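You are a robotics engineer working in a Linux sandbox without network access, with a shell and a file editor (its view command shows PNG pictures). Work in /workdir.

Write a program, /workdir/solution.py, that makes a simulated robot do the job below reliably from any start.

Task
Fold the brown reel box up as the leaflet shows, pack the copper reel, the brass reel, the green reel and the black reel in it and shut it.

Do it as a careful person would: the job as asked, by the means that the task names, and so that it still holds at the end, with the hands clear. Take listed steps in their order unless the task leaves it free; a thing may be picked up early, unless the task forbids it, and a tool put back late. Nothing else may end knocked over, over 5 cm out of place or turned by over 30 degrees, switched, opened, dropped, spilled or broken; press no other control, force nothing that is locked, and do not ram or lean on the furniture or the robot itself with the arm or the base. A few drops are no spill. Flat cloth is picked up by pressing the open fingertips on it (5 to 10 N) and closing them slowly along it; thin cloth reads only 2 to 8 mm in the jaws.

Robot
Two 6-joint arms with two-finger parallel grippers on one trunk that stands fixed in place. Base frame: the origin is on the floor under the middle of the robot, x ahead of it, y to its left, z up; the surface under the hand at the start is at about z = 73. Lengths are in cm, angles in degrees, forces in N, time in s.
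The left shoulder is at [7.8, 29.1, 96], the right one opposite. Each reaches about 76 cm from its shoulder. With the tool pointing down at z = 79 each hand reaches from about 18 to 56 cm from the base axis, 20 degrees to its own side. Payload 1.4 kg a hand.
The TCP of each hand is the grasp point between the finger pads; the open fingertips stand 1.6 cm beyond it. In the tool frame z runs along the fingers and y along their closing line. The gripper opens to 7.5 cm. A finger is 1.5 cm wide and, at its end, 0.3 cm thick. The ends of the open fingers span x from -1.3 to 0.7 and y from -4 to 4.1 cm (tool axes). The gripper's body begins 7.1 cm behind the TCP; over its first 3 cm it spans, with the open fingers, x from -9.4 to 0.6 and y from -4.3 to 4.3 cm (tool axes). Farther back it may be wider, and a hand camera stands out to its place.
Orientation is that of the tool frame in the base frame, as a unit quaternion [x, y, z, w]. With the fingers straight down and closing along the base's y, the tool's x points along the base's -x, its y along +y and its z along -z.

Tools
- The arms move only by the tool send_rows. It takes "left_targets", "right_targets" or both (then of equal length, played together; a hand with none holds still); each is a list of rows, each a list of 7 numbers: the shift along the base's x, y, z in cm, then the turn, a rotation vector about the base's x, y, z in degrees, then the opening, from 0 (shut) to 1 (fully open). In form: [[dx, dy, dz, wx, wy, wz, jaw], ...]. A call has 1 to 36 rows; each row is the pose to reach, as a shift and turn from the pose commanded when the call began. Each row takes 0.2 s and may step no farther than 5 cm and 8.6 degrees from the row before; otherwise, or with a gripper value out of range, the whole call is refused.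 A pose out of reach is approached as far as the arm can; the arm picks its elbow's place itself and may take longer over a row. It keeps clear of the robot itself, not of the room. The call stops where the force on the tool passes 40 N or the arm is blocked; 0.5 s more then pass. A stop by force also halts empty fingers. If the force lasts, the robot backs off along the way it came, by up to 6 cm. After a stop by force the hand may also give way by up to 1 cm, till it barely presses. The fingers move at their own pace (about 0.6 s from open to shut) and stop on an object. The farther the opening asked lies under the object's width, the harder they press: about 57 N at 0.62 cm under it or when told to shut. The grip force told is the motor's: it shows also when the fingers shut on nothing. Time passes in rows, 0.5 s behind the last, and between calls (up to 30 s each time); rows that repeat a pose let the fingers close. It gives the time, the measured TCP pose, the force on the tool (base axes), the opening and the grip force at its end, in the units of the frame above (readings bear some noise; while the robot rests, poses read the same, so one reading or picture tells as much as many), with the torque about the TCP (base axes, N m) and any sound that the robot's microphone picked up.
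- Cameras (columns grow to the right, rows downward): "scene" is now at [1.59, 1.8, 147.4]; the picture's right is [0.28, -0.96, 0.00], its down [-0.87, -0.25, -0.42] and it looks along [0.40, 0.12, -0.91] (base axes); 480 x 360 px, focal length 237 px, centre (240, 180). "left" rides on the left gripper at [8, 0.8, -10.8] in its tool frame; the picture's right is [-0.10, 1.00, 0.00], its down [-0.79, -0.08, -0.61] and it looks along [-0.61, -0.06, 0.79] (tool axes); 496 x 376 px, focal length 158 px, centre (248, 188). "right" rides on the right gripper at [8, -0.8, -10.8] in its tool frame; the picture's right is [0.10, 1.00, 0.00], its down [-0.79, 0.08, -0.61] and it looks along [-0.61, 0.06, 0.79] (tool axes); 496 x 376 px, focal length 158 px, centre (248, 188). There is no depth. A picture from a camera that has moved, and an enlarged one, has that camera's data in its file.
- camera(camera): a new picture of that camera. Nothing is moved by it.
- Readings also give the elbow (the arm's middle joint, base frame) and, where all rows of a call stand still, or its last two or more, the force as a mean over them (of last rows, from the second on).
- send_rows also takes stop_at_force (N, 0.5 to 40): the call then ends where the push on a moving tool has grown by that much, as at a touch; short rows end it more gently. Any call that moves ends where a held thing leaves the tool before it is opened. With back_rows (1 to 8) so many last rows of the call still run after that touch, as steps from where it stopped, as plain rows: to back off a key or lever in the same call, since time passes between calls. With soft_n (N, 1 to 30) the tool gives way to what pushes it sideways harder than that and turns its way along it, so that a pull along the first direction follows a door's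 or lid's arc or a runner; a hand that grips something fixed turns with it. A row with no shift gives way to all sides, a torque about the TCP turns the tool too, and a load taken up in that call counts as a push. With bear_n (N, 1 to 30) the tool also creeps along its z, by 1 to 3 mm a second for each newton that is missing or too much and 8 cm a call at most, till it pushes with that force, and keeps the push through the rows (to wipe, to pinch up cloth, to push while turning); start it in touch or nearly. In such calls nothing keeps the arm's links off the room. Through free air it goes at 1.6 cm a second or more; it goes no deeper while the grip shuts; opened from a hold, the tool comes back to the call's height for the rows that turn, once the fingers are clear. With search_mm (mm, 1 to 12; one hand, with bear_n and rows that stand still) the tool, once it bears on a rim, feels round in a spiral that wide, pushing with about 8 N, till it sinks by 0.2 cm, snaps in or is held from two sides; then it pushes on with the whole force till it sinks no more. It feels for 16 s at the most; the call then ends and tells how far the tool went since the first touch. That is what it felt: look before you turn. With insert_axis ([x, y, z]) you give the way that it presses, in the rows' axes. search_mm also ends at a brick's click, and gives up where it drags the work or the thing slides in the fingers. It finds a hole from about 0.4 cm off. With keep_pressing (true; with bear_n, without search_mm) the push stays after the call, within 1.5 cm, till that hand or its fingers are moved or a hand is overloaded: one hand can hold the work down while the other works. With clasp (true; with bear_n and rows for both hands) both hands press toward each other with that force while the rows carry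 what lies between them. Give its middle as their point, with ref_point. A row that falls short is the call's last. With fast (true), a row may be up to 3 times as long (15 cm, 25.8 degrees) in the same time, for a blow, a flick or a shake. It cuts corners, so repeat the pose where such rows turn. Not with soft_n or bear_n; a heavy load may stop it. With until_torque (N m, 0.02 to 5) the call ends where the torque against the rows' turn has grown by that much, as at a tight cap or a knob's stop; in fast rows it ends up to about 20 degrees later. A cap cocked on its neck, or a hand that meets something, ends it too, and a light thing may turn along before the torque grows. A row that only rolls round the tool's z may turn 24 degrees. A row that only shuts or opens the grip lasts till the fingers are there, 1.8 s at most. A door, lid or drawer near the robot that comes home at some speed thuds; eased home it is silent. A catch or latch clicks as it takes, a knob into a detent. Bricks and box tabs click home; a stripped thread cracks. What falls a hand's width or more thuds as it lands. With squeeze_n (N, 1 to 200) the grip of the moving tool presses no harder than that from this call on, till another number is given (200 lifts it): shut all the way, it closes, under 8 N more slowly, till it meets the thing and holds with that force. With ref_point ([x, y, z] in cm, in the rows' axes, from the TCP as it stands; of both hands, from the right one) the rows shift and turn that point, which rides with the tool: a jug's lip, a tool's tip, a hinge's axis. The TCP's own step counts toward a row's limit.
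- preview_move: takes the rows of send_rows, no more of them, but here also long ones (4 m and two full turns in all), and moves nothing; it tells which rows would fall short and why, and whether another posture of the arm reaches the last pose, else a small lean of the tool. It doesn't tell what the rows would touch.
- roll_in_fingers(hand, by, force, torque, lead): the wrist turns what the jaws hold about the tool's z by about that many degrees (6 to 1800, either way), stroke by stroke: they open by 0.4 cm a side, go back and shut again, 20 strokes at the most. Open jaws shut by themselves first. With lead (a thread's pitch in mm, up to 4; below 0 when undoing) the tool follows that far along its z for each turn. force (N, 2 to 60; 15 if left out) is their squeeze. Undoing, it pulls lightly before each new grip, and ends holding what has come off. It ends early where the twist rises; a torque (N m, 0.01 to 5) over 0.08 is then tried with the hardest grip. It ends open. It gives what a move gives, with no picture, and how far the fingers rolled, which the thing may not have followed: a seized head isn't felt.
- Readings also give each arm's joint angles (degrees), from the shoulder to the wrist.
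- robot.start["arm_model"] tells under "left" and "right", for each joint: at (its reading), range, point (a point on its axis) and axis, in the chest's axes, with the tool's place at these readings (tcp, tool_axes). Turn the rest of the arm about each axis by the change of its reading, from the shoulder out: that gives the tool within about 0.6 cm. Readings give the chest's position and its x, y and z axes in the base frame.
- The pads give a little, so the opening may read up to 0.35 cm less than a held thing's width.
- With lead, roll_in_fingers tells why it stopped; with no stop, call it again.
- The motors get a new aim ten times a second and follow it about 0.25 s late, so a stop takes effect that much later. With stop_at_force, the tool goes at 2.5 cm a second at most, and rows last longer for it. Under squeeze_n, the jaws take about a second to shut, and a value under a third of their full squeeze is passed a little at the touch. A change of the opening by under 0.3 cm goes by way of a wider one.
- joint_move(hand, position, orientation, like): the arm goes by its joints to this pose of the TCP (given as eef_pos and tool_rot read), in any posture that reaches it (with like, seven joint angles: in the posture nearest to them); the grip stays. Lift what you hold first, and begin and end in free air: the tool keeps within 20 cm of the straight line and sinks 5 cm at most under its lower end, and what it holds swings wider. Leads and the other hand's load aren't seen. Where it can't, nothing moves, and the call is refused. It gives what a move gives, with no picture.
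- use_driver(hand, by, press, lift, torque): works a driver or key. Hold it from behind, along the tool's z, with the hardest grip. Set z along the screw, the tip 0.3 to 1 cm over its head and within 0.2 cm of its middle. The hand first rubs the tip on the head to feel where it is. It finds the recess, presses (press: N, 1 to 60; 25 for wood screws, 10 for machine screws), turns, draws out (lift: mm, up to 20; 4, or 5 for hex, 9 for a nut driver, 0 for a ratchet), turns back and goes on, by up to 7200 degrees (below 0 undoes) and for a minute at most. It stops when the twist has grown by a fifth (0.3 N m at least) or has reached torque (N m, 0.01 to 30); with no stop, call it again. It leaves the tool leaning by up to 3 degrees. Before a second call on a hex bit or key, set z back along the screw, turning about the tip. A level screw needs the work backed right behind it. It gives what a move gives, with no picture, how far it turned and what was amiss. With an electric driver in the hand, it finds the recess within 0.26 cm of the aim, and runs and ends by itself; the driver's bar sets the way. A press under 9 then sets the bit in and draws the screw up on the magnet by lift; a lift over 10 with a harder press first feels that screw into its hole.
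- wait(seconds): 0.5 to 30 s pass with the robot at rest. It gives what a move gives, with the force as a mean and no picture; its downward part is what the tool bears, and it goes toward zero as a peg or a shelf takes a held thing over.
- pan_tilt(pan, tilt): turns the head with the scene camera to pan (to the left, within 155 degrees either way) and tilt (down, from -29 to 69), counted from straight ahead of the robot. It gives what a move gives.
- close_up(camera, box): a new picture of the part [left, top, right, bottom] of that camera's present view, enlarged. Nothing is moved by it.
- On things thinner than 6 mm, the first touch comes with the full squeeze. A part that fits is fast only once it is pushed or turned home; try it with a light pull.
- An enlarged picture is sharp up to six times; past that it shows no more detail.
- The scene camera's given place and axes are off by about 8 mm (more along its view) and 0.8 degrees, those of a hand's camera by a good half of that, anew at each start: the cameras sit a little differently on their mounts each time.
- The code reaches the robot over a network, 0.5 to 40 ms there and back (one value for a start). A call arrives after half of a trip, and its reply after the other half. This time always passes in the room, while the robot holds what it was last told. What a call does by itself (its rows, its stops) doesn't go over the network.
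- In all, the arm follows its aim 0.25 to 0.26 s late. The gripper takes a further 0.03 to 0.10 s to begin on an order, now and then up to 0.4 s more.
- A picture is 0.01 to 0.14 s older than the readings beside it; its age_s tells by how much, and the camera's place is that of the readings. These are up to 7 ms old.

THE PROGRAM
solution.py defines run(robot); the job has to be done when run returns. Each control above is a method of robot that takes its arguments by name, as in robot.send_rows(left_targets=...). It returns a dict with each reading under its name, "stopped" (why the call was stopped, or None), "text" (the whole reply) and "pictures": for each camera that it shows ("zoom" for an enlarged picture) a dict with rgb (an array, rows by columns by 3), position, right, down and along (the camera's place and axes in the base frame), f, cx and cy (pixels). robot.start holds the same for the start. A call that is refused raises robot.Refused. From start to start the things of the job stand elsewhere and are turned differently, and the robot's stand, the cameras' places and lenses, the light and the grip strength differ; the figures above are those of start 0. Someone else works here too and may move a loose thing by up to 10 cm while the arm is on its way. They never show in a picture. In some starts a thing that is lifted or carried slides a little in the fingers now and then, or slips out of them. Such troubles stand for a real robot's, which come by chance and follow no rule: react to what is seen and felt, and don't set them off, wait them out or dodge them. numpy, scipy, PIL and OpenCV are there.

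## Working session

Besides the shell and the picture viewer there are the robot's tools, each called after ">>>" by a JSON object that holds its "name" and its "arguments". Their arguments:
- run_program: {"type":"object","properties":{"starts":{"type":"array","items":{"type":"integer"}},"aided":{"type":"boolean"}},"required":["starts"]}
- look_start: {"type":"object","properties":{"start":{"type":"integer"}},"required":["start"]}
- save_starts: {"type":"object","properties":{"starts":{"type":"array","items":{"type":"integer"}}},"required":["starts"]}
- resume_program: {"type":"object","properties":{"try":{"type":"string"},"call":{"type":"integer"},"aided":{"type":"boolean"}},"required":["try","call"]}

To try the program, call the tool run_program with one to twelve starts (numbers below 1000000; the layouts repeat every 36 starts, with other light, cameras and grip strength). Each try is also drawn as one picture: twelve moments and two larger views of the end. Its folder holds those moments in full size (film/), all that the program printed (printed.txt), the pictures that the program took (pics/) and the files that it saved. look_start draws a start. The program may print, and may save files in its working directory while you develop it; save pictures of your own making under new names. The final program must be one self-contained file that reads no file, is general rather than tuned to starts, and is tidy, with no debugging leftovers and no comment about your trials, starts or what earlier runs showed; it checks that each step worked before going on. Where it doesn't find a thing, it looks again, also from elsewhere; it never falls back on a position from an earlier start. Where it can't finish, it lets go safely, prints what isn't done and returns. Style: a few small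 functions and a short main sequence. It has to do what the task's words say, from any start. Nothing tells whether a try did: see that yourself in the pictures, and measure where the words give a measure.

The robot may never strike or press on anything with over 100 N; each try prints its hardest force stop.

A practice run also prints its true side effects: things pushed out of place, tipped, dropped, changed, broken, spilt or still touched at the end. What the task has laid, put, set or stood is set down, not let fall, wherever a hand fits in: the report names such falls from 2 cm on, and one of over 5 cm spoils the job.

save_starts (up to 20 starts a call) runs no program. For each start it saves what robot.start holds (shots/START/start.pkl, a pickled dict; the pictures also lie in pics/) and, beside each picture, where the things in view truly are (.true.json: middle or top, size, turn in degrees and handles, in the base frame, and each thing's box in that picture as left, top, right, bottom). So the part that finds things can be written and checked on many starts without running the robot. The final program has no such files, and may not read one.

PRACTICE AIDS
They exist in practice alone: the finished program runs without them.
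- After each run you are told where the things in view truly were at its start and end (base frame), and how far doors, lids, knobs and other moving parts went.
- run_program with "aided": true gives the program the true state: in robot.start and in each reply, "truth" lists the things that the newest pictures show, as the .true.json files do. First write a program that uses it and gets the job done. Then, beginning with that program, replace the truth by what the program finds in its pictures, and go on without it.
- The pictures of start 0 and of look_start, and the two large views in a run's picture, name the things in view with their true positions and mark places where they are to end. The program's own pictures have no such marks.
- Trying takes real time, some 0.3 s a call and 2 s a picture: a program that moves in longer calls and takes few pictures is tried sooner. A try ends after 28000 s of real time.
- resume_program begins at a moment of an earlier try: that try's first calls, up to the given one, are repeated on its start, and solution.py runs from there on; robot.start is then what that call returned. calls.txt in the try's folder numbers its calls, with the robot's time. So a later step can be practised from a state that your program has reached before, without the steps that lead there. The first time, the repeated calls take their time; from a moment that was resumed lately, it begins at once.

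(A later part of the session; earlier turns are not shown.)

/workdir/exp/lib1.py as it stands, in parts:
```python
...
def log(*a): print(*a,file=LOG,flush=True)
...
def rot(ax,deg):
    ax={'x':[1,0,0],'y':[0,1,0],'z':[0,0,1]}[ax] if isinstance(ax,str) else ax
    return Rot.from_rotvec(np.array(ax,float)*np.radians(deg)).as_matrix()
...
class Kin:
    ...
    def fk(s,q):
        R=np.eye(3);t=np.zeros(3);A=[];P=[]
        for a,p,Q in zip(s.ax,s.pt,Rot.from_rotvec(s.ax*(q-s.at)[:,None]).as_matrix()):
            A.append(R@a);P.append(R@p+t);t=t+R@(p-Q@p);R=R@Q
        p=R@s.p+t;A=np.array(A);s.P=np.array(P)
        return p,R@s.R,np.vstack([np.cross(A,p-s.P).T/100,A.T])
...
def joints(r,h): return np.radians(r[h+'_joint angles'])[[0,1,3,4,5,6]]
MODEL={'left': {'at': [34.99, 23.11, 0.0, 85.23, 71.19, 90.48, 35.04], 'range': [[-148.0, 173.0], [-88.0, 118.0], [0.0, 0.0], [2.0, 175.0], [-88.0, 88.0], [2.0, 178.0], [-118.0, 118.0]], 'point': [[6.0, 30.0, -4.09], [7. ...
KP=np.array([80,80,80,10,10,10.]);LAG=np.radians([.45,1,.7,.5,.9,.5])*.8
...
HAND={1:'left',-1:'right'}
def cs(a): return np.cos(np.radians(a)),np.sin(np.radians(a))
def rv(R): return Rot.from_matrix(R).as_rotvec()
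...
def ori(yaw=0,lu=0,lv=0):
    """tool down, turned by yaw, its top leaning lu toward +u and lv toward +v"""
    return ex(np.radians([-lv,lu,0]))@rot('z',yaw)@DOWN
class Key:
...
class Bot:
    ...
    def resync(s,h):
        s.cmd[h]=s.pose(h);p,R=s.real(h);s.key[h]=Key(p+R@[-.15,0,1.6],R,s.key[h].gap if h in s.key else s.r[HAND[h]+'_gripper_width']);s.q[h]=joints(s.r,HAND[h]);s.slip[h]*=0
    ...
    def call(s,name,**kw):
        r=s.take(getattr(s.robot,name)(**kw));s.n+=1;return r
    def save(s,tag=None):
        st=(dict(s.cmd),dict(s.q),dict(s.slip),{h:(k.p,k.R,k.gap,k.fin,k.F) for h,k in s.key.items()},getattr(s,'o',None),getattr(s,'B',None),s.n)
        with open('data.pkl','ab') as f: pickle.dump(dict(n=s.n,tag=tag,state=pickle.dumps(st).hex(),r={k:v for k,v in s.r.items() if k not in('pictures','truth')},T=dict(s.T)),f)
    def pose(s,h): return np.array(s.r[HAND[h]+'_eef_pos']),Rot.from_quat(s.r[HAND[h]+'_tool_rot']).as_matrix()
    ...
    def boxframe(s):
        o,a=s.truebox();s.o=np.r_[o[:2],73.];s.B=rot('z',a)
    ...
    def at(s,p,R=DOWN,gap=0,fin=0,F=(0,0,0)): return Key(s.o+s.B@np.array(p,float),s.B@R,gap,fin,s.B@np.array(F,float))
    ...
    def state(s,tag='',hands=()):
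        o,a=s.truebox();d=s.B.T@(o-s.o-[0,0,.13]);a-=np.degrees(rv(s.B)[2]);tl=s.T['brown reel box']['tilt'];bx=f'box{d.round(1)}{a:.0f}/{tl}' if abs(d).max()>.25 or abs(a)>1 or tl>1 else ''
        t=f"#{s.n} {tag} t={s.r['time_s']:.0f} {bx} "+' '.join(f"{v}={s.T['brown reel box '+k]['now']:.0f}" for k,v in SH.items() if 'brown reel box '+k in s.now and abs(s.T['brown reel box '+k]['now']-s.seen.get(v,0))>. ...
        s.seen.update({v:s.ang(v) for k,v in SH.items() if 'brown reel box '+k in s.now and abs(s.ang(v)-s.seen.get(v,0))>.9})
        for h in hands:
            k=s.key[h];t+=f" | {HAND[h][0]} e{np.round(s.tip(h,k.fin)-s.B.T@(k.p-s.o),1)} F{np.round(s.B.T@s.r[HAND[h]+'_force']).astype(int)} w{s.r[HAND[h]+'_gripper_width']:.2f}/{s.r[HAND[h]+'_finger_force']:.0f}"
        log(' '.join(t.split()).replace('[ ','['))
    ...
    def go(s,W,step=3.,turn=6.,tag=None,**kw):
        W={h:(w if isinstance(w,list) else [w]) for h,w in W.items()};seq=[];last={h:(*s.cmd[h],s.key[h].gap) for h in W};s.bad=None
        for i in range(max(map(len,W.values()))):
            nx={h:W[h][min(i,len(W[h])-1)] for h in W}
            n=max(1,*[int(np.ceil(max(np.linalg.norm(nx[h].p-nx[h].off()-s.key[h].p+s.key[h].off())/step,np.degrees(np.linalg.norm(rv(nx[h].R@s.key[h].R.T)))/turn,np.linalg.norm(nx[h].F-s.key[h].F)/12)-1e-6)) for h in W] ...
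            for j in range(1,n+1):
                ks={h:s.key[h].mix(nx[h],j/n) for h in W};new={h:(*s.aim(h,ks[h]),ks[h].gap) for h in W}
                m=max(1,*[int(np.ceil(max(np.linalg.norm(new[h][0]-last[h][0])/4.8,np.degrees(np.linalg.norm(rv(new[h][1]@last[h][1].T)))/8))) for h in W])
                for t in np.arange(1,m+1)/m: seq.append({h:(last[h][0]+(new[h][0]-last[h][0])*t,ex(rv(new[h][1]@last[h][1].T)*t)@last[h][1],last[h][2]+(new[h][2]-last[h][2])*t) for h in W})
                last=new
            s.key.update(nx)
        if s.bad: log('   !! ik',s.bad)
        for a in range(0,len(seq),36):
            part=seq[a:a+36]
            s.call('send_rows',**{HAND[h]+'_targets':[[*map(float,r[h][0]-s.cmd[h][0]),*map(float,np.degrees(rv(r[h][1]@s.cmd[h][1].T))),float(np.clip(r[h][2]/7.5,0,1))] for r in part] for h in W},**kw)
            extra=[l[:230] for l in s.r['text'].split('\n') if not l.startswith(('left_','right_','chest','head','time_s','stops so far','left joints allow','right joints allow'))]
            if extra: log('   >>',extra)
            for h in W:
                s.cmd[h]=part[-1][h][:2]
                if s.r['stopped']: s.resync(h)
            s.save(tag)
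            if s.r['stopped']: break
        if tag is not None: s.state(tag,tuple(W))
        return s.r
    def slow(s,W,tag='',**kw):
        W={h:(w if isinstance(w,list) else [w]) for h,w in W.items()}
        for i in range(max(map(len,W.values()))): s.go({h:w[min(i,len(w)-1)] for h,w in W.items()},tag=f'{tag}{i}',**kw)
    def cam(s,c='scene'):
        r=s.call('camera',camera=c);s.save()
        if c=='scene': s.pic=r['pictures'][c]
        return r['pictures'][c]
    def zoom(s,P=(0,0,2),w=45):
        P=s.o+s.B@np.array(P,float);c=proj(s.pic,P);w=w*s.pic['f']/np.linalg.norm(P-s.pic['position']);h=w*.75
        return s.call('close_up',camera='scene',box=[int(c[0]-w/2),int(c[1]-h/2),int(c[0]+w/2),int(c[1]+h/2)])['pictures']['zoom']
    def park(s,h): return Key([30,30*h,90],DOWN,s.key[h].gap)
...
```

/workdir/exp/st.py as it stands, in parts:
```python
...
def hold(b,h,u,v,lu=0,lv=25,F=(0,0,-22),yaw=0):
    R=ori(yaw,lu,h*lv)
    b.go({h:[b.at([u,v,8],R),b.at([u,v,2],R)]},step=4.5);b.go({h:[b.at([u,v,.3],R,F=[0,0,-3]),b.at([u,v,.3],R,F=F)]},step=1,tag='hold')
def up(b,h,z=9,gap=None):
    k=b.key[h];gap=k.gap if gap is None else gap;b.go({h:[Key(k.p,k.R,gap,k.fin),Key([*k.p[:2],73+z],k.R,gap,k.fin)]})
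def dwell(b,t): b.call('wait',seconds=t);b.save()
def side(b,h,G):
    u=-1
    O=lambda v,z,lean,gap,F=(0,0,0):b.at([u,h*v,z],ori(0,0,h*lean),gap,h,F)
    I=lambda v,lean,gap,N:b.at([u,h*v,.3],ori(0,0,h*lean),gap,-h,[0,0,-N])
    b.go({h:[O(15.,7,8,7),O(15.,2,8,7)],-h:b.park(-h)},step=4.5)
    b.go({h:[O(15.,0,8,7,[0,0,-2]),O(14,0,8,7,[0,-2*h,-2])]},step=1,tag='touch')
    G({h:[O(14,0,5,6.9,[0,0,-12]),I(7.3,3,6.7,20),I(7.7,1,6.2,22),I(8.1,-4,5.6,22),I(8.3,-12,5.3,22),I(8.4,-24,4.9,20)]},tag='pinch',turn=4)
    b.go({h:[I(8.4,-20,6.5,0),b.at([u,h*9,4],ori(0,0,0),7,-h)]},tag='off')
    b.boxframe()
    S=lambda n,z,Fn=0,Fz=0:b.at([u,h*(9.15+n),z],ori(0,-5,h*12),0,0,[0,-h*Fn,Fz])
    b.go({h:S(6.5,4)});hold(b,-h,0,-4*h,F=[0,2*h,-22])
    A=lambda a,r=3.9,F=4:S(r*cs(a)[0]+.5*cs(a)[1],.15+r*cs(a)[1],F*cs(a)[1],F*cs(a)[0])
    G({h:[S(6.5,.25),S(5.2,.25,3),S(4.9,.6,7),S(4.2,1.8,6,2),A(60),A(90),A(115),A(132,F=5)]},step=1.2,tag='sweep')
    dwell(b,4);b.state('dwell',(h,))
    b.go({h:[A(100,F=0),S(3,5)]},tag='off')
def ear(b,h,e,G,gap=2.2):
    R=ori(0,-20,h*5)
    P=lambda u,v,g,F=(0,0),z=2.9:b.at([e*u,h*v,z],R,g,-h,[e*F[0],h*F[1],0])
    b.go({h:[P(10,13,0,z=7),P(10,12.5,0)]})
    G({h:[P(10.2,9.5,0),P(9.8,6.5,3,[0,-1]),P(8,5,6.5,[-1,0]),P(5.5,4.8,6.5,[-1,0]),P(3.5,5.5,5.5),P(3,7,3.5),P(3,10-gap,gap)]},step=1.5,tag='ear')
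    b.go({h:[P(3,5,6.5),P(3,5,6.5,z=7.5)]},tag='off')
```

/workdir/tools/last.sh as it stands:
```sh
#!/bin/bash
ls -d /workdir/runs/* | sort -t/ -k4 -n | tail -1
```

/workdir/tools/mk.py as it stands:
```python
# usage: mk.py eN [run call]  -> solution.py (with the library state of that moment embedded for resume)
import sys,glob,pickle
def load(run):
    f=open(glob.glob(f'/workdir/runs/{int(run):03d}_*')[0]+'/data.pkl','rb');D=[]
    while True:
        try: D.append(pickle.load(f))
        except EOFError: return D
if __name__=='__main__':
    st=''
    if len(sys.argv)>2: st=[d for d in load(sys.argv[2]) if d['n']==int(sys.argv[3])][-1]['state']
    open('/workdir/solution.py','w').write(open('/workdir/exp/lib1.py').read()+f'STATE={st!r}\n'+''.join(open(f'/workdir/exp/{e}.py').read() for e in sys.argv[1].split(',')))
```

```bash
cd /workdir
python3 - <<'E'
s=open('/workdir/exp/lib1.py').read()
s=s.replace("                if s.r['stopped']: s.resync(h)\n","""                if s.r['stopped']: s.resync(h)
                elif HAND[h]+' hand out of reach' in s.r['text']:
                    q=joints(s.r,HAND[h]);c=s.K[h].fk(q-s.K[h].fk(q)[2].T@np.r_[s.r[HAND[h]+'_force'],s.r[HAND[h]+'_torque']]/KP)[:2];d=np.linalg.norm(c[0]-s.cmd[h][0]);log('   short',round(d,2))
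                    if d>.7: s.cmd[h]=c
""")
open('/workdir/exp/lib1.py','w').write(s)
s=open('/workdir/exp/st.py').read()
a=s.index("    O=lambda");c=s.index("    b.boxframe()")
s=s[:a]+"    b.go({-h:b.park(-h)},step=4.5);pinch(b,h,[u,h*9.15],[0,h],5.1,G)\n"+s[c:]
s=s.replace("def side(","""def pinch(b,h,c,n,L,G,yaw=0,top=-24,z0=7):
    c=np.r_[c,0.];n=np.r_[n,0.];fo=np.sign(n@ori(yaw)[:,1]);R=lambda lean:ori(yaw,*(n[:2]*lean))
    M=lambda z,lean,gap,F:b.at(c+n*(L-2.95)+[0,0,z],R(lean),gap,0,[0,0,-F])
    I=lambda lean,gap,N:b.at(c+n*(L-5.9)+[0,0,.3],R(lean),gap,-fo,[0,0,-N])
    b.go({h:[M(z0,3,7.4,0),M(2,3,7.4,0)]},step=4.5,squeeze_n=15)
    b.go({h:[M(.15,3.5,7.4,3),M(.15,3.5,7.4,22),M(.15,3.5,6.9,22),M(.15,3.2,6.4,22),M(.15,2.6,6,22),M(.15,2,5.6,22),M(.15,2,5.6,22)]},step=1,tag='squeeze')
    G({h:[I(-3,5.4,24),I(-12,5.2,24),I(top,4.8,22)]},tag='pinch',turn=4)
    b.go({h:[I(top+5,6.8,5),b.at(c+n*(L-5.5)+[0,0,4],R(0),7.4,-fo)]},tag='off',squeeze_n=200)
def side(""").replace("ori(0,-20,h*5)","ori(0,-8,h*5)")
open('/workdir/exp/st.py','w').write(s)
E
python3 tools/mk.py st,e5
```

```text
(no output)
```

>>> {"name": "run_program", "arguments": {"starts": [0], "aided": true}}

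```text
start 0: the program ran to its end; ended at 95 s after 62 calls; force stops 1, the hardest at 40 N; side effects: none; picture: runs/021_start0/film.png
truly, at the start (base frame, cm): brown reel box middle [38.1, 4.8, 73.1], turned -96.0 degrees; copper reel middle [19.8, -11.7, 74.0], turned -4.0 degrees; brown reel box inside top [38.3, 4.8, 73.3], turned -96.0 degrees; brass reel middle [21.8, 30.1, 74.0], turned -62.0 degrees; green reel middle [32.0, -16.0, 74.0], turned -86.0 degrees; black reel middle [53.9, 26.8, 74.0], turned -71.0 degrees; brown reel box right side middle [36.9, -6.9, 73.1], turned to 0.0 degrees (shut 90.0, open 0.0); brown reel box right front ear middle [27.7, -5.9, 73.1], turned to -0.0 degrees (shut 90.0, open 0.0); brown reel box right back ear middle [46.0, -7.8, 73.1], turned to 0.0 degrees (shut 90.0, open 0.0); brown reel box front wall middle [28.9, 5.7, 73.1], turned to -0.0 degrees (shut 90.0, open 0.0); brown reel box left front ear middle [30.1, 17.4, 73.1], turned to -0.0 degrees (shut 90.0, open 0.0); brown reel box wall top middle [26.1, 6.0, 73.1], turned to -0.0 degrees (shut 90.0, open 0.0); brown reel box inner wall middle [23.2, 6.3, 73.1], turned to -0.0 degrees (shut 90.0, open 0.0); brown reel box left side middle [39.3, 16.4, 73.1], turned to 0.0 degrees (shut 90.0, open 0.0); brown reel box back wall middle [47.3, 3.8, 73.1], turned to -0.0 degrees (shut 90.0, open 0.0); brown reel box right lid wing middle [55.1, -7.7, 73.1], turned to 0.0 degrees (shut 90.0, open 0.0)
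truly, at the end (base frame, cm): brown reel box middle [38.3, 4.8, 73.2], turned -97.0 degrees; copper reel middle [19.8, -11.7, 74.0], turned -4.0 degrees; brown reel box inside top [38.5, 4.8, 73.3], turned -97.0 degrees; brass reel middle [21.8, 30.1, 74.0], turned -62.0 degrees; green reel middle [32.0, -16.0, 74.0], turned -86.0 degrees; black reel middle [53.9, 26.8, 74.0], turned -71.0 degrees; brown reel box left front ear middle [30.2, 15.5, 75.6], turned to -1.3 degrees (shut 90.0, open 0.0); brown reel box left side middle [39.4, 14.4, 75.7], turned to 77.5 degrees (shut 90.0, open 0.0); slide block middle [48.0, -28.5, 73.8], turned 0.0 degrees; wire guide middle [33.5, -52.5, 74.8], turned -90.0 degrees; brown reel box left back ear middle [48.5, 13.4, 75.6], turned to -1.3 degrees (shut 90.0, open 0.0); brown reel box wall top middle [26.3, 6.2, 73.2], turned to 0.4 degrees (shut 90.0, open 0.0); brown reel box front wall middle [29.1, 5.8, 73.2], turned to 0.7 degrees (shut 90.0, open 0.0); brown reel box inner wall middle [23.4, 6.5, 73.3], turned to 1.2 degrees (shut 90.0, open 0.0); brown reel box right front ear middle [27.8, -5.8, 73.2], turned to 1.3 degrees (shut 90.0, open 0.0); brown reel box right side middle [37.0, -6.9, 73.2], turned to 0.2 degrees (shut 90.0, open 0.0)
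truly, parts that move: brown reel box right side turns from 90 (shut) to 0 (open) degrees: 0 at the start, 0 to 0.2 on the way, 0.2 at the end; brown reel box right front ear turns from 90 (shut) to 0 (open) degrees: -0 at the start, -0 to 1.3 on the way, 1.3 at the end; brown reel box right back ear turns from 90 (shut) to 0 (open) degrees: 0 at the start, 0 to 1.4 on the way, 1.3 at the end; brown reel box front wall turns from 90 (shut) to 0 (open) degrees: -0 at the start, -0 to 1 on the way, 0.7 at the end; brown reel box left front ear turns from 90 (shut) to 0 (open) degrees: -0 at the start, -1.7 to 11.3 on the way, -1.3 at the end; brown reel box wall top turns from 90 (shut) to 0 (open) degrees: -0 at the start, -0 to 0.4 on the way, 0.4 at the end; brown reel box inner wall turns from 90 (shut) to 0 (open) degrees: -0 at the start, -0 to 1.2 on the way, 1.2 at the end; brown reel box left side turns from 90 (shut) to 0 (open) degrees: 0 at the start, 0 to 135.2 on the way, 77.5 at the end
```

```bash
cd /workdir; cat $(tools/last.sh)/log.txt | cut -c1-200
```

```text
   >> ['stopped in row 4 (right hand): the force on the tool passed its limit at 40 N (the readings are from after the stop); the commanded pose is now the measured one']
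#6 squeeze t=7 | r e[0. 0. 0.] F[0 0 2] w7.50/0
#7 pinch0 t=8 | r e[-0.3 -0.1 -0.5] F[0 1 22] w5.64/0
#8 pinch1 t=10 box[0.1 -0.3 -0. ]0/0 | r e[-0.4 -0. -0.5] F[-1 -1 23] w5.23/0
#9 pinch2 t=11 box[0.1 -0.3 -0. ]0/0 | r e[-0.3 0. -0.5] F[-3 -3 22] w4.74/0
#10 off t=13 box[0.1 -0.3 -0. ]0/0 | r e[-0.1 -0. -0.2] F[3 3 -1] w7.38/0
#13 hold t=18 | l e[-0.7 -0. -0.4] F[-1 1 21] w0.00/44
#14 sweep0 t=19 | r e[-0.1 -0.2 -0.2] F[0 -1 1] w0.00/44
#15 sweep1 t=20 | r e[0.3 1.5 0.3] F[-1 -2 1] w0.00/44
#16 sweep2 t=21 | r e[0.6 3.8 0.9] F[-2 -1 0] w0.00/44
#17 sweep3 t=22 | r e[1.2 3.8 1.8] F[-1 0 -2] w0.00/44
#18 sweep4 t=23 | r e[0.9 2.4 1.2] F[3 1 -1] w0.00/44
#19 sweep5 t=24 | r e[0.8 2.4 0.9] F[-2 -2 0] w0.00/44
#20 sweep6 t=25 | r e[0.4 1.9 0.3] F[-3 0 0] w0.00/44
#21 sweep7 t=26 | r e[0.1 1.5 -0.1] F[-1 -2 1] w0.00/44
#22 dwell t=30 | r e[0.1 1.5 -0.2] F[-1 -3 1] w0.00/44
#23 off t=31 | r e[-0.3 -0.1 -0.2] F[2 2 -1] w0.00/44
#25 ear0 t=34 | r e[0. -0.2 -0.2] F[-1 -2 0] w0.00/44
#26 ear1 t=35 | r e[0.2 0.6 -0. ] F[-1 -3 1] w2.97/0
#27 ear2 t=36 | r e[0.7 0.1 -0.1] F[-2 -1 0] w6.47/0
#28 ear3 t=37 | r e[0.6 0.2 0. ] F[-1 -1 -1] w6.47/0
#29 ear4 t=38 | r e[-0.2 -0.1 -0.1] F[-3 -1 0] w5.49/0
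#30 ear5 t=38 | r e[-0.1 -0. -0.1] F[-2 0 0] w3.46/0
#31 ear6 t=40 | r e[-0.1 -0. -0.1] F[-1 0 0] w2.18/0
#32 off t=41 | r e[-0.2 0.1 -0.2] F[1 0 -2] w6.51/0
#34 ear0 t=44 | r e[-0.3 0. -0. ] F[-5 -3 0] w0.01/44
#35 ear1 t=45 | r e[0. 0.6 0.1] F[2 1 0] w2.98/0
#36 ear2 t=46 | r e[-0.9 -0.4 -0.7] F[3 2 0] w6.46/0
#37 ear3 t=47 | r e[-0.9 -0.2 -0.4] F[3 1 -1] w6.46/0
#38 ear4 t=48 | r e[0. -0.2 -0.4] F[2 2 0] w5.50/0
#39 ear5 t=49 | r e[-0. -0.2 -0.3] F[2 1 0] w3.50/0
#40 ear6 t=50 | r e[0. -0.2 -0.3] F[2 2 -1] w1.20/0
#41 off t=51 | r e[0. -0.3 -0.3] F[0 -2 -1] w6.58/0
#45 squeeze t=59 box[-0. 0.3 -0. ]0/0 | l e[-0.3 0.1 -0.3] F[0 3 21] w6.26/11
#46 pinch t=62 LS=10 | l e[-0.3 -0.1 -0.2] F[2 0 21] w4.77/0
#47 off t=63 | l e[0. -0.2 0.3] F[2 -1 0] w7.38/0
#50 hold t=69 | r e[-1.1 -0.8 -0.7] F[1 -2 24] w0.01/44
#51 sweep t=73 LS=135 LF=-1 LB=-1 | l e[0.1 -0.4 0.1] F[-2 3 2] w0.01/42
#52 dwell t=77 | l e[0.1 -0.4 0.1] F[-2 3 2] w0.01/42
#53 off t=78 LS=77 | l e[0.1 -0.2 0.2] F[2 -1 0] w0.01/42
#55 ear t=83 LS=99 LF=11 RB=1 IW=1 | l e[-5.2 1.6 0.1] F[-8 1 1] w2.14/0
#56 off t=84 LS=78 LF=-1 | l e[-0.2 0.1 0.8] F[0 1 -1] w6.48/0
#58 ear t=89 LS=105 RF=1 FW=1 | l e[1.9 1.1 0.6] F[2 1 0] w2.14/0
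#59 off t=91 LS=78 | l e[0.1 0. 0.2] F[1 0 -1] w6.53/0
#61 end t=94 LS=78 RF=1 LF=-1 LB=-1 IW=1
```

```bash
cd /workdir
python3 - <<'E'
s=open('/workdir/exp/st.py').read()
s=s[:s.index("def ear(")]+'''def ear(b,h,e,G,top=140):
    def P(a,gap,z=2.8,r=3.4,lean=4):
        al=-h*(a if e>0 else 180-a);T=rot('x',-h*lean)
        return b.at([e*6.32,h*9.15,.15]+T@[r*cs(al)[0],r*cs(al)[1],z],T@ori(-h*min(abs(al),152)),gap)
    k=P(0,4,7,lean=10);b.go({h:[Key(k.p,ori(-h*75),4)]*(e<0)+[k]},turn=7.5);b.go({h:[P(0,3,lean=10)]+[P(0,0,lean=10)]*3},tag='grip')
    G({h:[P(a,0) for a in np.linspace(28,top,5)]},tag='ear',turn=7.5);dwell(b,2)
    b.go({h:[P(top,1.6),P(top-10,1.6),P(top-35,2.5,4),P(top-50,3,7)]},tag='off',turn=7.5)
'''
s=s.replace("M(.15,3.5,7.4,22),M(.15,3.5,6.9,22),M(.15,3.2,6.4,22),M(.15,2.6,6,22),M(.15,2,5.6,22),M(.15,2,5.6,22)","M(.15,3.5,7.4,18),M(.15,3.5,6.9,18),M(.15,3.2,6.4,19),M(.15,2.6,6,20),M(.15,2,5.6,20),M(.15,2,5.6,20)")
open('/workdir/exp/st.py','w').write(s)
s=open('/workdir/exp/lib1.py').read().replace("s.key[h].F)/12","s.key[h].F)/6");open('/workdir/exp/lib1.py','w').write(s)
E
cat > exp/e5.py <<'E'
def run(robot):
    b=Bot(robot)
    ear(b,1,-1,b.slow);ear(b,1,1,b.go);up(b,-1)
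    side(b,-1,b.go);ear(b,-1,-1,b.go);ear(b,-1,1,b.go);up(b,1)
    b.go({h:b.park(h) for h in HAND},step=4.5);b.seen={};b.state('end');b.cam();b.zoom()
E
python3 tools/mk.py st,e5 21 53; sed -n '52,55p' runs/021_start0/calls.txt | cut -c1-150
```

```text
52 77.3 s wait
53 78.4 s send_rows
54 80.1 s send_rows
55 83.2 s send_rows
```

>>> {"name": "resume_program", "arguments": {"try": "021_start0", "call": 53, "aided": true}}

```text
start 0: the program ran to its end; ended at 179 s after 40 calls; force stops 1, the hardest at 40 N; side effects: none; picture: runs/022_start0/film.png
truly, at the start (base frame, cm): brown reel box middle [38.1, 4.8, 73.1], turned -96.0 degrees; copper reel middle [19.8, -11.7, 74.0], turned -4.0 degrees; brown reel box inside top [38.3, 4.8, 73.3], turned -96.0 degrees; brass reel middle [21.8, 30.1, 74.0], turned -62.0 degrees; green reel middle [32.0, -16.0, 74.0], turned -86.0 degrees; black reel middle [53.9, 26.8, 74.0], turned -71.0 degrees; brown reel box right side middle [36.9, -6.9, 73.1], turned to 0.0 degrees (shut 90.0, open 0.0); brown reel box right front ear middle [27.7, -5.9, 73.1], turned to -0.0 degrees (shut 90.0, open 0.0); brown reel box right back ear middle [46.0, -7.8, 73.1], turned to 0.0 degrees (shut 90.0, open 0.0); brown reel box front wall middle [28.9, 5.7, 73.1], turned to -0.0 degrees (shut 90.0, open 0.0); brown reel box left front ear middle [30.1, 17.4, 73.1], turned to -0.0 degrees (shut 90.0, open 0.0); brown reel box wall top middle [26.1, 6.0, 73.1], turned to -0.0 degrees (shut 90.0, open 0.0); brown reel box inner wall middle [23.2, 6.3, 73.1], turned to -0.0 degrees (shut 90.0, open 0.0); brown reel box left side middle [39.3, 16.4, 73.1], turned to 0.0 degrees (shut 90.0, open 0.0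); brown reel box back wall middle [47.3, 3.8, 73.1], turned to -0.0 degrees (shut 90.0, open 0.0); brown reel box right lid wing middle [55.1, -7.7, 73.1], turned to 0.0 degrees (shut 90.0, open 0.0)
truly, at the end (base frame, cm): brown reel box middle [38.3, 4.6, 73.1], turned -96.0 degrees; copper reel middle [19.8, -11.7, 74.0], turned -4.0 degrees; brown reel box inside top [38.5, 4.6, 73.3], turned -96.0 degrees; brass reel middle [21.8, 30.1, 74.0], turned -62.0 degrees; green reel middle [32.0, -16.0, 74.0], turned -86.0 degrees; black reel middle [53.9, 26.8, 74.0], turned -71.0 degrees; brown reel box left front ear middle [32.2, 12.1, 76.2], turned to 79.9 degrees (shut 90.0, open 0.0); brown reel box left side middle [39.3, 14.2, 75.7], turned to 77.9 degrees (shut 90.0, open 0.0); brown reel box left back ear middle [46.9, 11.1, 76.2], turned to 58.1 degrees (shut 90.0, open 0.0); brown reel box front wall middle [29.1, 5.6, 73.2], turned to 0.3 degrees (shut 90.0, open 0.0); brown reel box wall top middle [26.3, 5.9, 73.2], turned to -0.0 degrees (shut 90.0, open 0.0); brown reel box inner wall middle [23.4, 6.2, 73.2], turned to -0.0 degrees (shut 90.0, open 0.0); slide block middle [48.0, -28.5, 73.8], turned 0.0 degrees; wire guide middle [33.5, -52.5, 74.8], turned -90.0 degrees; brown reel box right front ear middle [27.9, -6.0, 73.7], turned to 0.0 degrees (shut 90.0, open 0.0); brown reel box right side middle [37.1, -7.0, 73.7], turned to 11.6 degrees (shut 90.0, open 0.0)
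truly, parts that move: brown reel box right side turns from 90 (shut) to 0 (open) degrees: 0 at the start, 0 to 32 on the way, 11.6 at the end; brown reel box right front ear turns from 90 (shut) to 0 (open) degrees: -0 at the start, -0 to 0.1 on the way, 0 at the end; brown reel box right back ear turns from 90 (shut) to 0 (open) degrees: 0 at the start, 0 to 1.3 on the way, 1.2 at the end; brown reel box front wall turns from 90 (shut) to 0 (open) degrees: -0 at the start, -0 to 0.3 on the way, 0.3 at the end; brown reel box left front ear turns from 90 (shut) to 0 (open) degrees: -0 at the start, -1.7 to 144.5 on the way, 79.9 at the end; brown reel box wall top turns from 90 (shut) to 0 (open) degrees: -0 at the start, -0 to -0 on the way, -0 at the end; brown reel box inner wall turns from 90 (shut) to 0 (open) degrees: -0 at the start, -0 to -0 on the way, -0 at the end; brown reel box left side turns from 90 (shut) to 0 (open) degrees: 0 at the start, 0 to 135.2 on the way, 77.9 at the end
```

```bash
cd /workdir; cat $(tools/last.sh)/log.txt | cut -c1-200
```

```text
   !! ik ('left', array([  32.,    4.,  141.,   31.,   81., -125.]), np.float64(0.0))
   >> ['left hand out of reach, approached as far as the arm can: row 22 (row 22: joint 6 at its end (1 is at the shoulder); short by 0.1 cm and 5.0 degrees)']
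   short 0.33
   !! ik ('left', array([  34.,   13.,  143.,   19.,   81., -124.]), np.float64(0.0))
#55 grip t=85 LS=78 LF=32 LB=-1 | l e[0.5 -1.6 0.5] F[1 -1 3] w0.20/57
#56 ear0 t=86 LS=86 LF=33 | l e[0.1 -0.5 0.2] F[-3 1 -2] w0.20/56
#57 ear1 t=88 LF=61 | l e[0.2 -0.5 0.1] F[0 1 -2] w0.20/57
#58 ear2 t=89 LF=89 | l e[0.4 -0.2 0.1] F[-2 3 -3] w0.20/57
#59 ear3 t=90 LF=117 | l e[0.5 -0.1 0. ] F[1 1 -4] w0.20/57
#60 ear4 t=92 LF=144 | l e[0.5 0.1 0. ] F[1 1 -5] w0.20/56
#62 off t=97 LS=76 LF=80 | l e[0.1 -0.4 0.3] F[1 -1 -1] w2.99/0
#64 grip t=102 LS=82 LB=-6 | l e[-0.2 0.5 0. ] F[0 3 2] w0.22/57
#65 ear t=107 LS=87 LB=134 | l e[0.6 0. 0.3] F[1 -1 0] w0.22/57
#67 off t=112 LS=76 LB=74 | l e[0.1 0.1 0.3] F[-5 3 -1] w3.01/0
#71 squeeze t=122 | r e[-0.4 -0.1 -0.5] F[-1 -4 19] w6.20/10
#72 pinch t=125 RS=32 | r e[-0.4 -0.5 -0.4] F[-3 -5 14] w5.18/5
#73 off t=127 RS=12 | r e[-0.8 -1.3 6.2] F[3 2 0] w7.43/0
#76 hold t=132 LS=87 RB=1 LB=46 | l e[0.4 -0.5 -0.4] F[-2 1 21] w0.00/44
#77 sweep t=136 | r e[-0.6 0.2 6.3] F[-2 -2 -1] w0.00/44
#78 dwell t=141 | r e[-0.6 0.2 6.3] F[-1 -2 0] w0.00/44
#79 off t=142 | r e[-0.6 -1.2 6.5] F[4 2 0] w0.00/44
#81 grip t=149 LB=46 | r e[-0.7 -1.6 6.1] F[0 -1 0] w0.00/44
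#82 ear t=153 | r e[-0.6 -1.5 6.4] F[-1 -2 0] w0.00/44
#84 off t=158 | r e[-0.6 -1.3 6.4] F[2 3 0] w2.99/0
#86 grip t=164 | r e[-1. -1.3 6.4] F[1 0 1] w0.00/43
#87 ear t=168 | r e[-0.3 -1.4 6.5] F[1 0 -1] w0.00/43
#89 off t=173 LB=44 | r e[-0.4 -1.5 6.6] F[-3 -3 -1] w2.99/0
#91 end t=179 RS=12 LS=78 LF=80 LB=58
```

```bash
cd /workdir
python3 - <<'E'
import sys,os;sys.path.insert(0,'/workdir/tools');from mk import load
os.chdir('/tmp');exec(open('/workdir/exp/lib1.py').read())
D=load(22)
for d in D:
    if d['n'] in(71,72,73): print(d['n'],d['r']['stopped'],[l for l in d['r']['text'].split('\n') if not l.startswith(('left_','right_','chest','head'))])
print([k for k in D[0]['r'] if not k.startswith(('left_','right_'))])
E=[]
for d in load(21)+D[:18]:
    cmd=pickle.loads(bytes.fromhex(d['state']))[0];r=d['r']
    for h in HAND:
        K=Kin(MODEL[HAND[h]]);q=joints(r,HAND[h]);c=K.fk(q-K.fk(q)[2].T@np.r_[r[HAND[h]+'_force'],r[HAND[h]+'_torque']]/KP)
        E.append(np.r_[c[0]-cmd[h][0],np.degrees(rv(c[1]@cmd[h][1].T)),r[HAND[h]+'_force'][2]])
E=np.array(E)
for m in(E[:,6]<8,E[:,6]>8): print(E[m].mean(0),E[m].std(0))
E
```

```text
71 None ['time_s: 122.0', "right joints allow a turn about the tool's z of: [80.0, -160.0]", 'stops so far: 1, the hardest at 40 N']
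72 None ['time_s: 124.6', "right joints allow a turn about the tool's z of: [60.0, -170.0]", 'stops so far: 1, the hardest at 40 N']
73 None ['time_s: 127.1', "right joints allow a turn about the tool's z of: [80.0, -160.0]", 'stops so far: 1, the hardest at 40 N']
['stopped', 'text', 'time_s', 'left hand out of reach, approached as far as the arm can', "left joints allow a turn about the tool's z of", 'chest position', 'chest axes', 'head pan, tilt', 'stops so far']
[-0.05 -0.17  0.17 -0.08  0.31  1.09 -0.11] [1.25 0.72 0.6  1.74 2.98 2.1  1.3 ]
[ 0.01 -0.09  0.24 -0.12 -0.34  0.34 22.42] [0.57 0.42 0.22 1.14 1.16 0.25 1.16]
```

```bash
cd /workdir && python3 - <<'E'
import sys,os;sys.path.insert(0,'/workdir/tools');from mk import load
os.chdir('/tmp');exec(open('/workdir/exp/lib1.py').read())
for run,ns,h in((22,(70,71,72,73,74),-1),(22,(54,55,56,60,62),1),(21,(6,7,8,9,10),-1)):
  for d in load(run):
    if d['n'] not in ns: continue
    cmd=pickle.loads(bytes.fromhex(d['state']))[0];r=d['r']
    K=Kin(MODEL[HAND[h]]);q=joints(r,HAND[h]);J=K.fk(q)[2];c=K.fk(q-J.T@np.r_[r[HAND[h]+'_force'],r[HAND[h]+'_torque']]/KP)
    print(d['n'],'q',np.degrees(q).round(),'cmd-meas',cmd[h][0]-r[HAND[h]+'_eef_pos'],'est-cmd',c[0]-cmd[h][0],np.degrees(rv(c[1]@cmd[h][1].T)).round())
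E
```

```text
70 q [33. 43. 97. 38. 86. 36.] cmd-meas [-0.45 -0.45 -0.56] est-cmd [ 0.12 -0.03  0.44] [-0.  0. -0.]
71 q [33. 46. 96. 37. 86. 36.] cmd-meas [-1.26 -2.25 -4.06] est-cmd [0.83 0.94 0.15] [ 2. -2. -0.]
72 q [ 42.  65.  61.  74. 104.  48.] cmd-meas [ 0.71  1.23 -6.47] est-cmd [1.49 1.46 2.12] [ 3. -3.  1.]
73 q [32. 36. 88. 60. 89. 33.] cmd-meas [ 0.74  1.1  -6.01] est-cmd [-2.73 -2.21  6.07] [-6.  8.  4.]
74 q [ 25.  22. 108.  43.  82.  26.] cmd-meas [ 0.63  1.18 -6.26] est-cmd [-2.25 -1.96  5.99] [-6.  6.  4.]
54 q [  34.    4.  139.   31.   82. -117.] cmd-meas [-0.12  0.27 -0.33] est-cmd [-0.01 -0.06  0.33] [1. 1. 6.]
55 q [  36.   13.  142.   17.   80. -117.] cmd-meas [-0.93  1.72 -1.03] est-cmd [-0.45 -0.11  0.17] [1. 2. 5.]
56 q [  43.   18.  136.   24.   87. -110.] cmd-meas [ 0.03  0.54 -0.35] est-cmd [ 1.51 -1.74  1.09] [-4. -3.  5.]
60 q [ 31.  36. 105.  36.  87.  -9.] cmd-meas [-0.4   0.15 -0.26] est-cmd [ 0.56 -0.7   1.11] [-1. -1.  5.]
62 q [ 40.  25. 111.  42.  87. -49.] cmd-meas [-0.28  0.58 -0.07] est-cmd [-0.37 -0.05  0.11] [1. 2. 7.]
6 q [33. 45. 98. 35. 85. 37.] cmd-meas [0. 0. 0.] est-cmd [ 0.3   0.13 -0.37] [ 0. -1. -0.]
7 q [35. 49. 91. 43. 90. 39.] cmd-meas [-1.73 -3.3  -5.02] est-cmd [-0.25 -0.58  0.36] [-1.  1.  0.]
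8 q [38. 54. 80. 55. 96. 43.] cmd-meas [-0.68 -1.75 -5.53] est-cmd [ 0.67  0.61 -0.07] [ 2. -1. -0.]
9 q [ 42.  65.  61.  73. 103.  48.] cmd-meas [ 0.56  0.57 -6.28] est-cmd [ 2.19  1.53 -0.18] [ 4. -5. -1.]
10 q [33. 40. 96. 44. 87. 37.] cmd-meas [ 0.15 -0.03  0.5 ] est-cmd [-2.97 -1.77 -0.33] [-5.  7.  1.]
```

```bash
cd /workdir && python3 - <<'E'
s=open('/workdir/exp/lib1.py').read()
s=s.replace("    def slow(","""    def anchor(s,h):
        t=s.r['time_s'];p=s.pose(h)[0]
        s.call('joint_move',hand=HAND[h],position=s.cmd[h][0].tolist(),orientation=Rot.from_matrix(s.cmd[h][1]).as_quat().tolist(),like=s.r[HAND[h]+'_joint angles']);s.save()
        log(f"   anchor {s.r['time_s']-t:.1f}s",s.pose(h)[0]-p)
    def slow(""")
open('/workdir/exp/lib1.py','w').write(s)
s=open('/workdir/exp/st.py').read()
s=s.replace("I(-3,5.4,24),I(-12,5.2,24),I(top,4.8,22)]","I(-3,5.2,20),I(-12,4.8,20),I(top,4.3,19)]").replace("b.go({h:[I(top+5,6.8,5),b.at(c+n*(L-5.5)+[0,0,4],R(0),7.4,-fo)]},tag='off',squeeze_n=200)","b.go({h:[I(top*.6,4.3,2)]});b.go({h:[I(top*.5,7,0),b.at(c+n*(L-5.5)+[0,0,4],R(0),7.4,-fo)]},tag='off',squeeze_n=200);b.anchor(h)")
s=s.replace("hold(b,-h,0,-4*h,F=[0,2*h,-22])","hold(b,-h,-2.5,-3.5*h,F=[0,2*h,-22])")
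s=s.replace("min(abs(al),152)","min(abs(al),146)").replace("[P(0,3,lean=10)]+[P(0,0,lean=10)]*3","[P(0,4,lean=10),P(5-5*e,2,lean=8)]+[P(15-15*e,0,lean=6)]*2").replace("np.linspace(28,top,5)","np.linspace(45,top,5)")
s+='''def front(b,G):
    h=-1
    b.go({1:b.park(1)},step=4.5);b.boxframe();pinch(b,h,[-12.45,0],[-1,0],4.85,G,yaw=90,top=-45,z0=9);b.boxframe()
    S=lambda u,z,Fu=0,Fz=0,gap=0,lu=-10:b.at([u,-1.5,z],ori(90,lu,-15),gap,-1,[Fu,0,Fz])
    b.go({h:S(-18.8,4)});hold(b,1,13,3,lu=-10,lv=30,F=[-2,0,-22])
    A=lambda a,r=9.3,F=2.5:S(-6.67-r*cs(a)[0],.15+r*cs(a)[1],F*cs(a)[1],F*cs(a)[0])
    C=lambda a,gap,F=7,r=3.7:S(-6.2+r*cs(a)[1],5.4+r*cs(a)[0],F*max(cs(a)[0],0)+2*(a<120),-F*cs(a)[1],gap)
    G({h:[S(-18.8,.3),S(-17.3,.3,2),S(-17,1,4),S(-16.2,3.2,4,1),A(45),A(65),A(85),C(20,2),C(50,5),C(80,7),C(110,7),C(135,6),C(155,4.5)]},step=1.5,tag='sweep')
    G({h:[S(-5.3,1.6,0,0,2.5,0),S(-5.85,1.6,0,0,1,0),S(-6.3,1.6,0,0,0,0),S(-6.3,1.6,0,0,0,0)]},tag='click')
    b.go({h:[S(-4.5,1.6,0,0,3.5,0),S(-4.5,8,0,0,3.5,0)]},tag='off');b.anchor(h)
'''
open('/workdir/exp/st.py','w').write(s)
E
cat > exp/e5.py <<'E'
def run(robot):
    b=Bot(robot);up(b,-1)
    side(b,-1,b.go);ear(b,-1,-1,b.go);ear(b,-1,1,b.go);up(b,1);b.anchor(1)
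    b.go({h:b.park(h) for h in HAND},step=4.5);b.cam();b.seen={};b.state('end')
    front(b,b.slow);up(b,1)
    b.go({h:b.park(h) for h in HAND},step=4.5);b.seen={};b.state('end');b.zoom()
E
python3 tools/mk.py st,e5 22 67; tail -1 runs/022_start0/calls.txt
```

```text
93 178.7 s close_up
```

>>> {"name": "resume_program", "arguments": {"try": "022_start0", "call": 67, "aided": true}}

```text
start 0: the program ran to its end; ended at 226 s after 62 calls; force stops 0; side effects: none; picture: runs/023_start0/film.png
truly, at the start (base frame, cm): brown reel box middle [38.1, 4.8, 73.1], turned -96.0 degrees; copper reel middle [19.8, -11.7, 74.0], turned -4.0 degrees; brown reel box inside top [38.3, 4.8, 73.3], turned -96.0 degrees; brass reel middle [21.8, 30.1, 74.0], turned -62.0 degrees; green reel middle [32.0, -16.0, 74.0], turned -86.0 degrees; black reel middle [53.9, 26.8, 74.0], turned -71.0 degrees; brown reel box right side middle [36.9, -6.9, 73.1], turned to 0.0 degrees (shut 90.0, open 0.0); brown reel box right front ear middle [27.7, -5.9, 73.1], turned to -0.0 degrees (shut 90.0, open 0.0); brown reel box right back ear middle [46.0, -7.8, 73.1], turned to 0.0 degrees (shut 90.0, open 0.0); brown reel box front wall middle [28.9, 5.7, 73.1], turned to -0.0 degrees (shut 90.0, open 0.0); brown reel box left front ear middle [30.1, 17.4, 73.1], turned to -0.0 degrees (shut 90.0, open 0.0); brown reel box wall top middle [26.1, 6.0, 73.1], turned to -0.0 degrees (shut 90.0, open 0.0); brown reel box inner wall middle [23.2, 6.3, 73.1], turned to -0.0 degrees (shut 90.0, open 0.0); brown reel box left side middle [39.3, 16.4, 73.1], turned to 0.0 degrees (shut 90.0, open 0.0); brown reel box back wall middle [47.3, 3.8, 73.1], turned to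 -0.0 degrees (shut 90.0, open 0.0); brown reel box right lid wing middle [55.1, -7.7, 73.1], turned to 0.0 degrees (shut 90.0, open 0.0)
truly, at the end (base frame, cm): brown reel box middle [39.7, 5.2, 73.2], turned -97.0 degrees; copper reel middle [19.8, -11.7, 74.0], turned -4.0 degrees; brown reel box inside top [39.9, 5.2, 73.3], turned -97.0 degrees; brass reel middle [21.8, 30.1, 74.0], turned -62.0 degrees; green reel middle [32.0, -16.0, 74.0], turned -86.0 degrees; black reel middle [53.9, 26.8, 74.0], turned -71.0 degrees; brown reel box left front ear middle [33.9, 13.3, 76.5], turned to 80.1 degrees (shut 90.0, open 0.0); brown reel box left side middle [41.0, 15.1, 75.6], turned to 70.8 degrees (shut 90.0, open 0.0); slide block middle [48.0, -28.5, 73.8], turned 0.0 degrees; brown reel box inner wall middle [25.0, 7.1, 73.8], turned to 10.9 degrees (shut 90.0, open 0.0); wire guide middle [33.5, -52.5, 74.8], turned -90.0 degrees; brown reel box left back ear middle [47.7, 11.7, 76.5], turned to 73.1 degrees (shut 90.0, open 0.0); brown reel box wall top middle [27.7, 6.7, 73.2], turned to 3.3 degrees (shut 90.0, open 0.0); brown reel box front wall middle [30.6, 6.4, 73.2], turned to -0.0 degrees (shut 90.0, open 0.0); brown reel box right side middle [38.5, -4.7, 75.6], turned to 72.0 degrees (shut 90.0, open 0.0); brown reel box right front ear middle [31.9, -1.1, 76.5], turned to 76.8 degrees (shut 90.0, open 0.0)
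truly, parts that move: brown reel box right side turns from 90 (shut) to 0 (open) degrees: 0 at the start, 0 to 131 on the way, 72 at the end; brown reel box right front ear turns from 90 (shut) to 0 (open) degrees: -0 at the start, -0 to 139.8 on the way, 76.8 at the end; brown reel box right back ear turns from 90 (shut) to 0 (open) degrees: 0 at the start, -0.4 to 139.7 on the way, 77 at the end; brown reel box front wall turns from 90 (shut) to 0 (open) degrees: -0 at the start, -2.5 to 0.7 on the way, -0 at the end; brown reel box left front ear turns from 90 (shut) to 0 (open) degrees: -0 at the start, -1.3 to 144.5 on the way, 80.1 at the end; brown reel box wall top turns from 90 (shut) to 0 (open) degrees: -0 at the start, -1 to 10.1 on the way, 3.3 at the end; brown reel box inner wall turns from 90 (shut) to 0 (open) degrees: -0 at the start, -0 to 37.7 on the way, 10.9 at the end; brown reel box left side turns from 90 (shut) to 0 (open) degrees: 0 at the start, 0 to 86.8 on the way, 70.8 at the end
```

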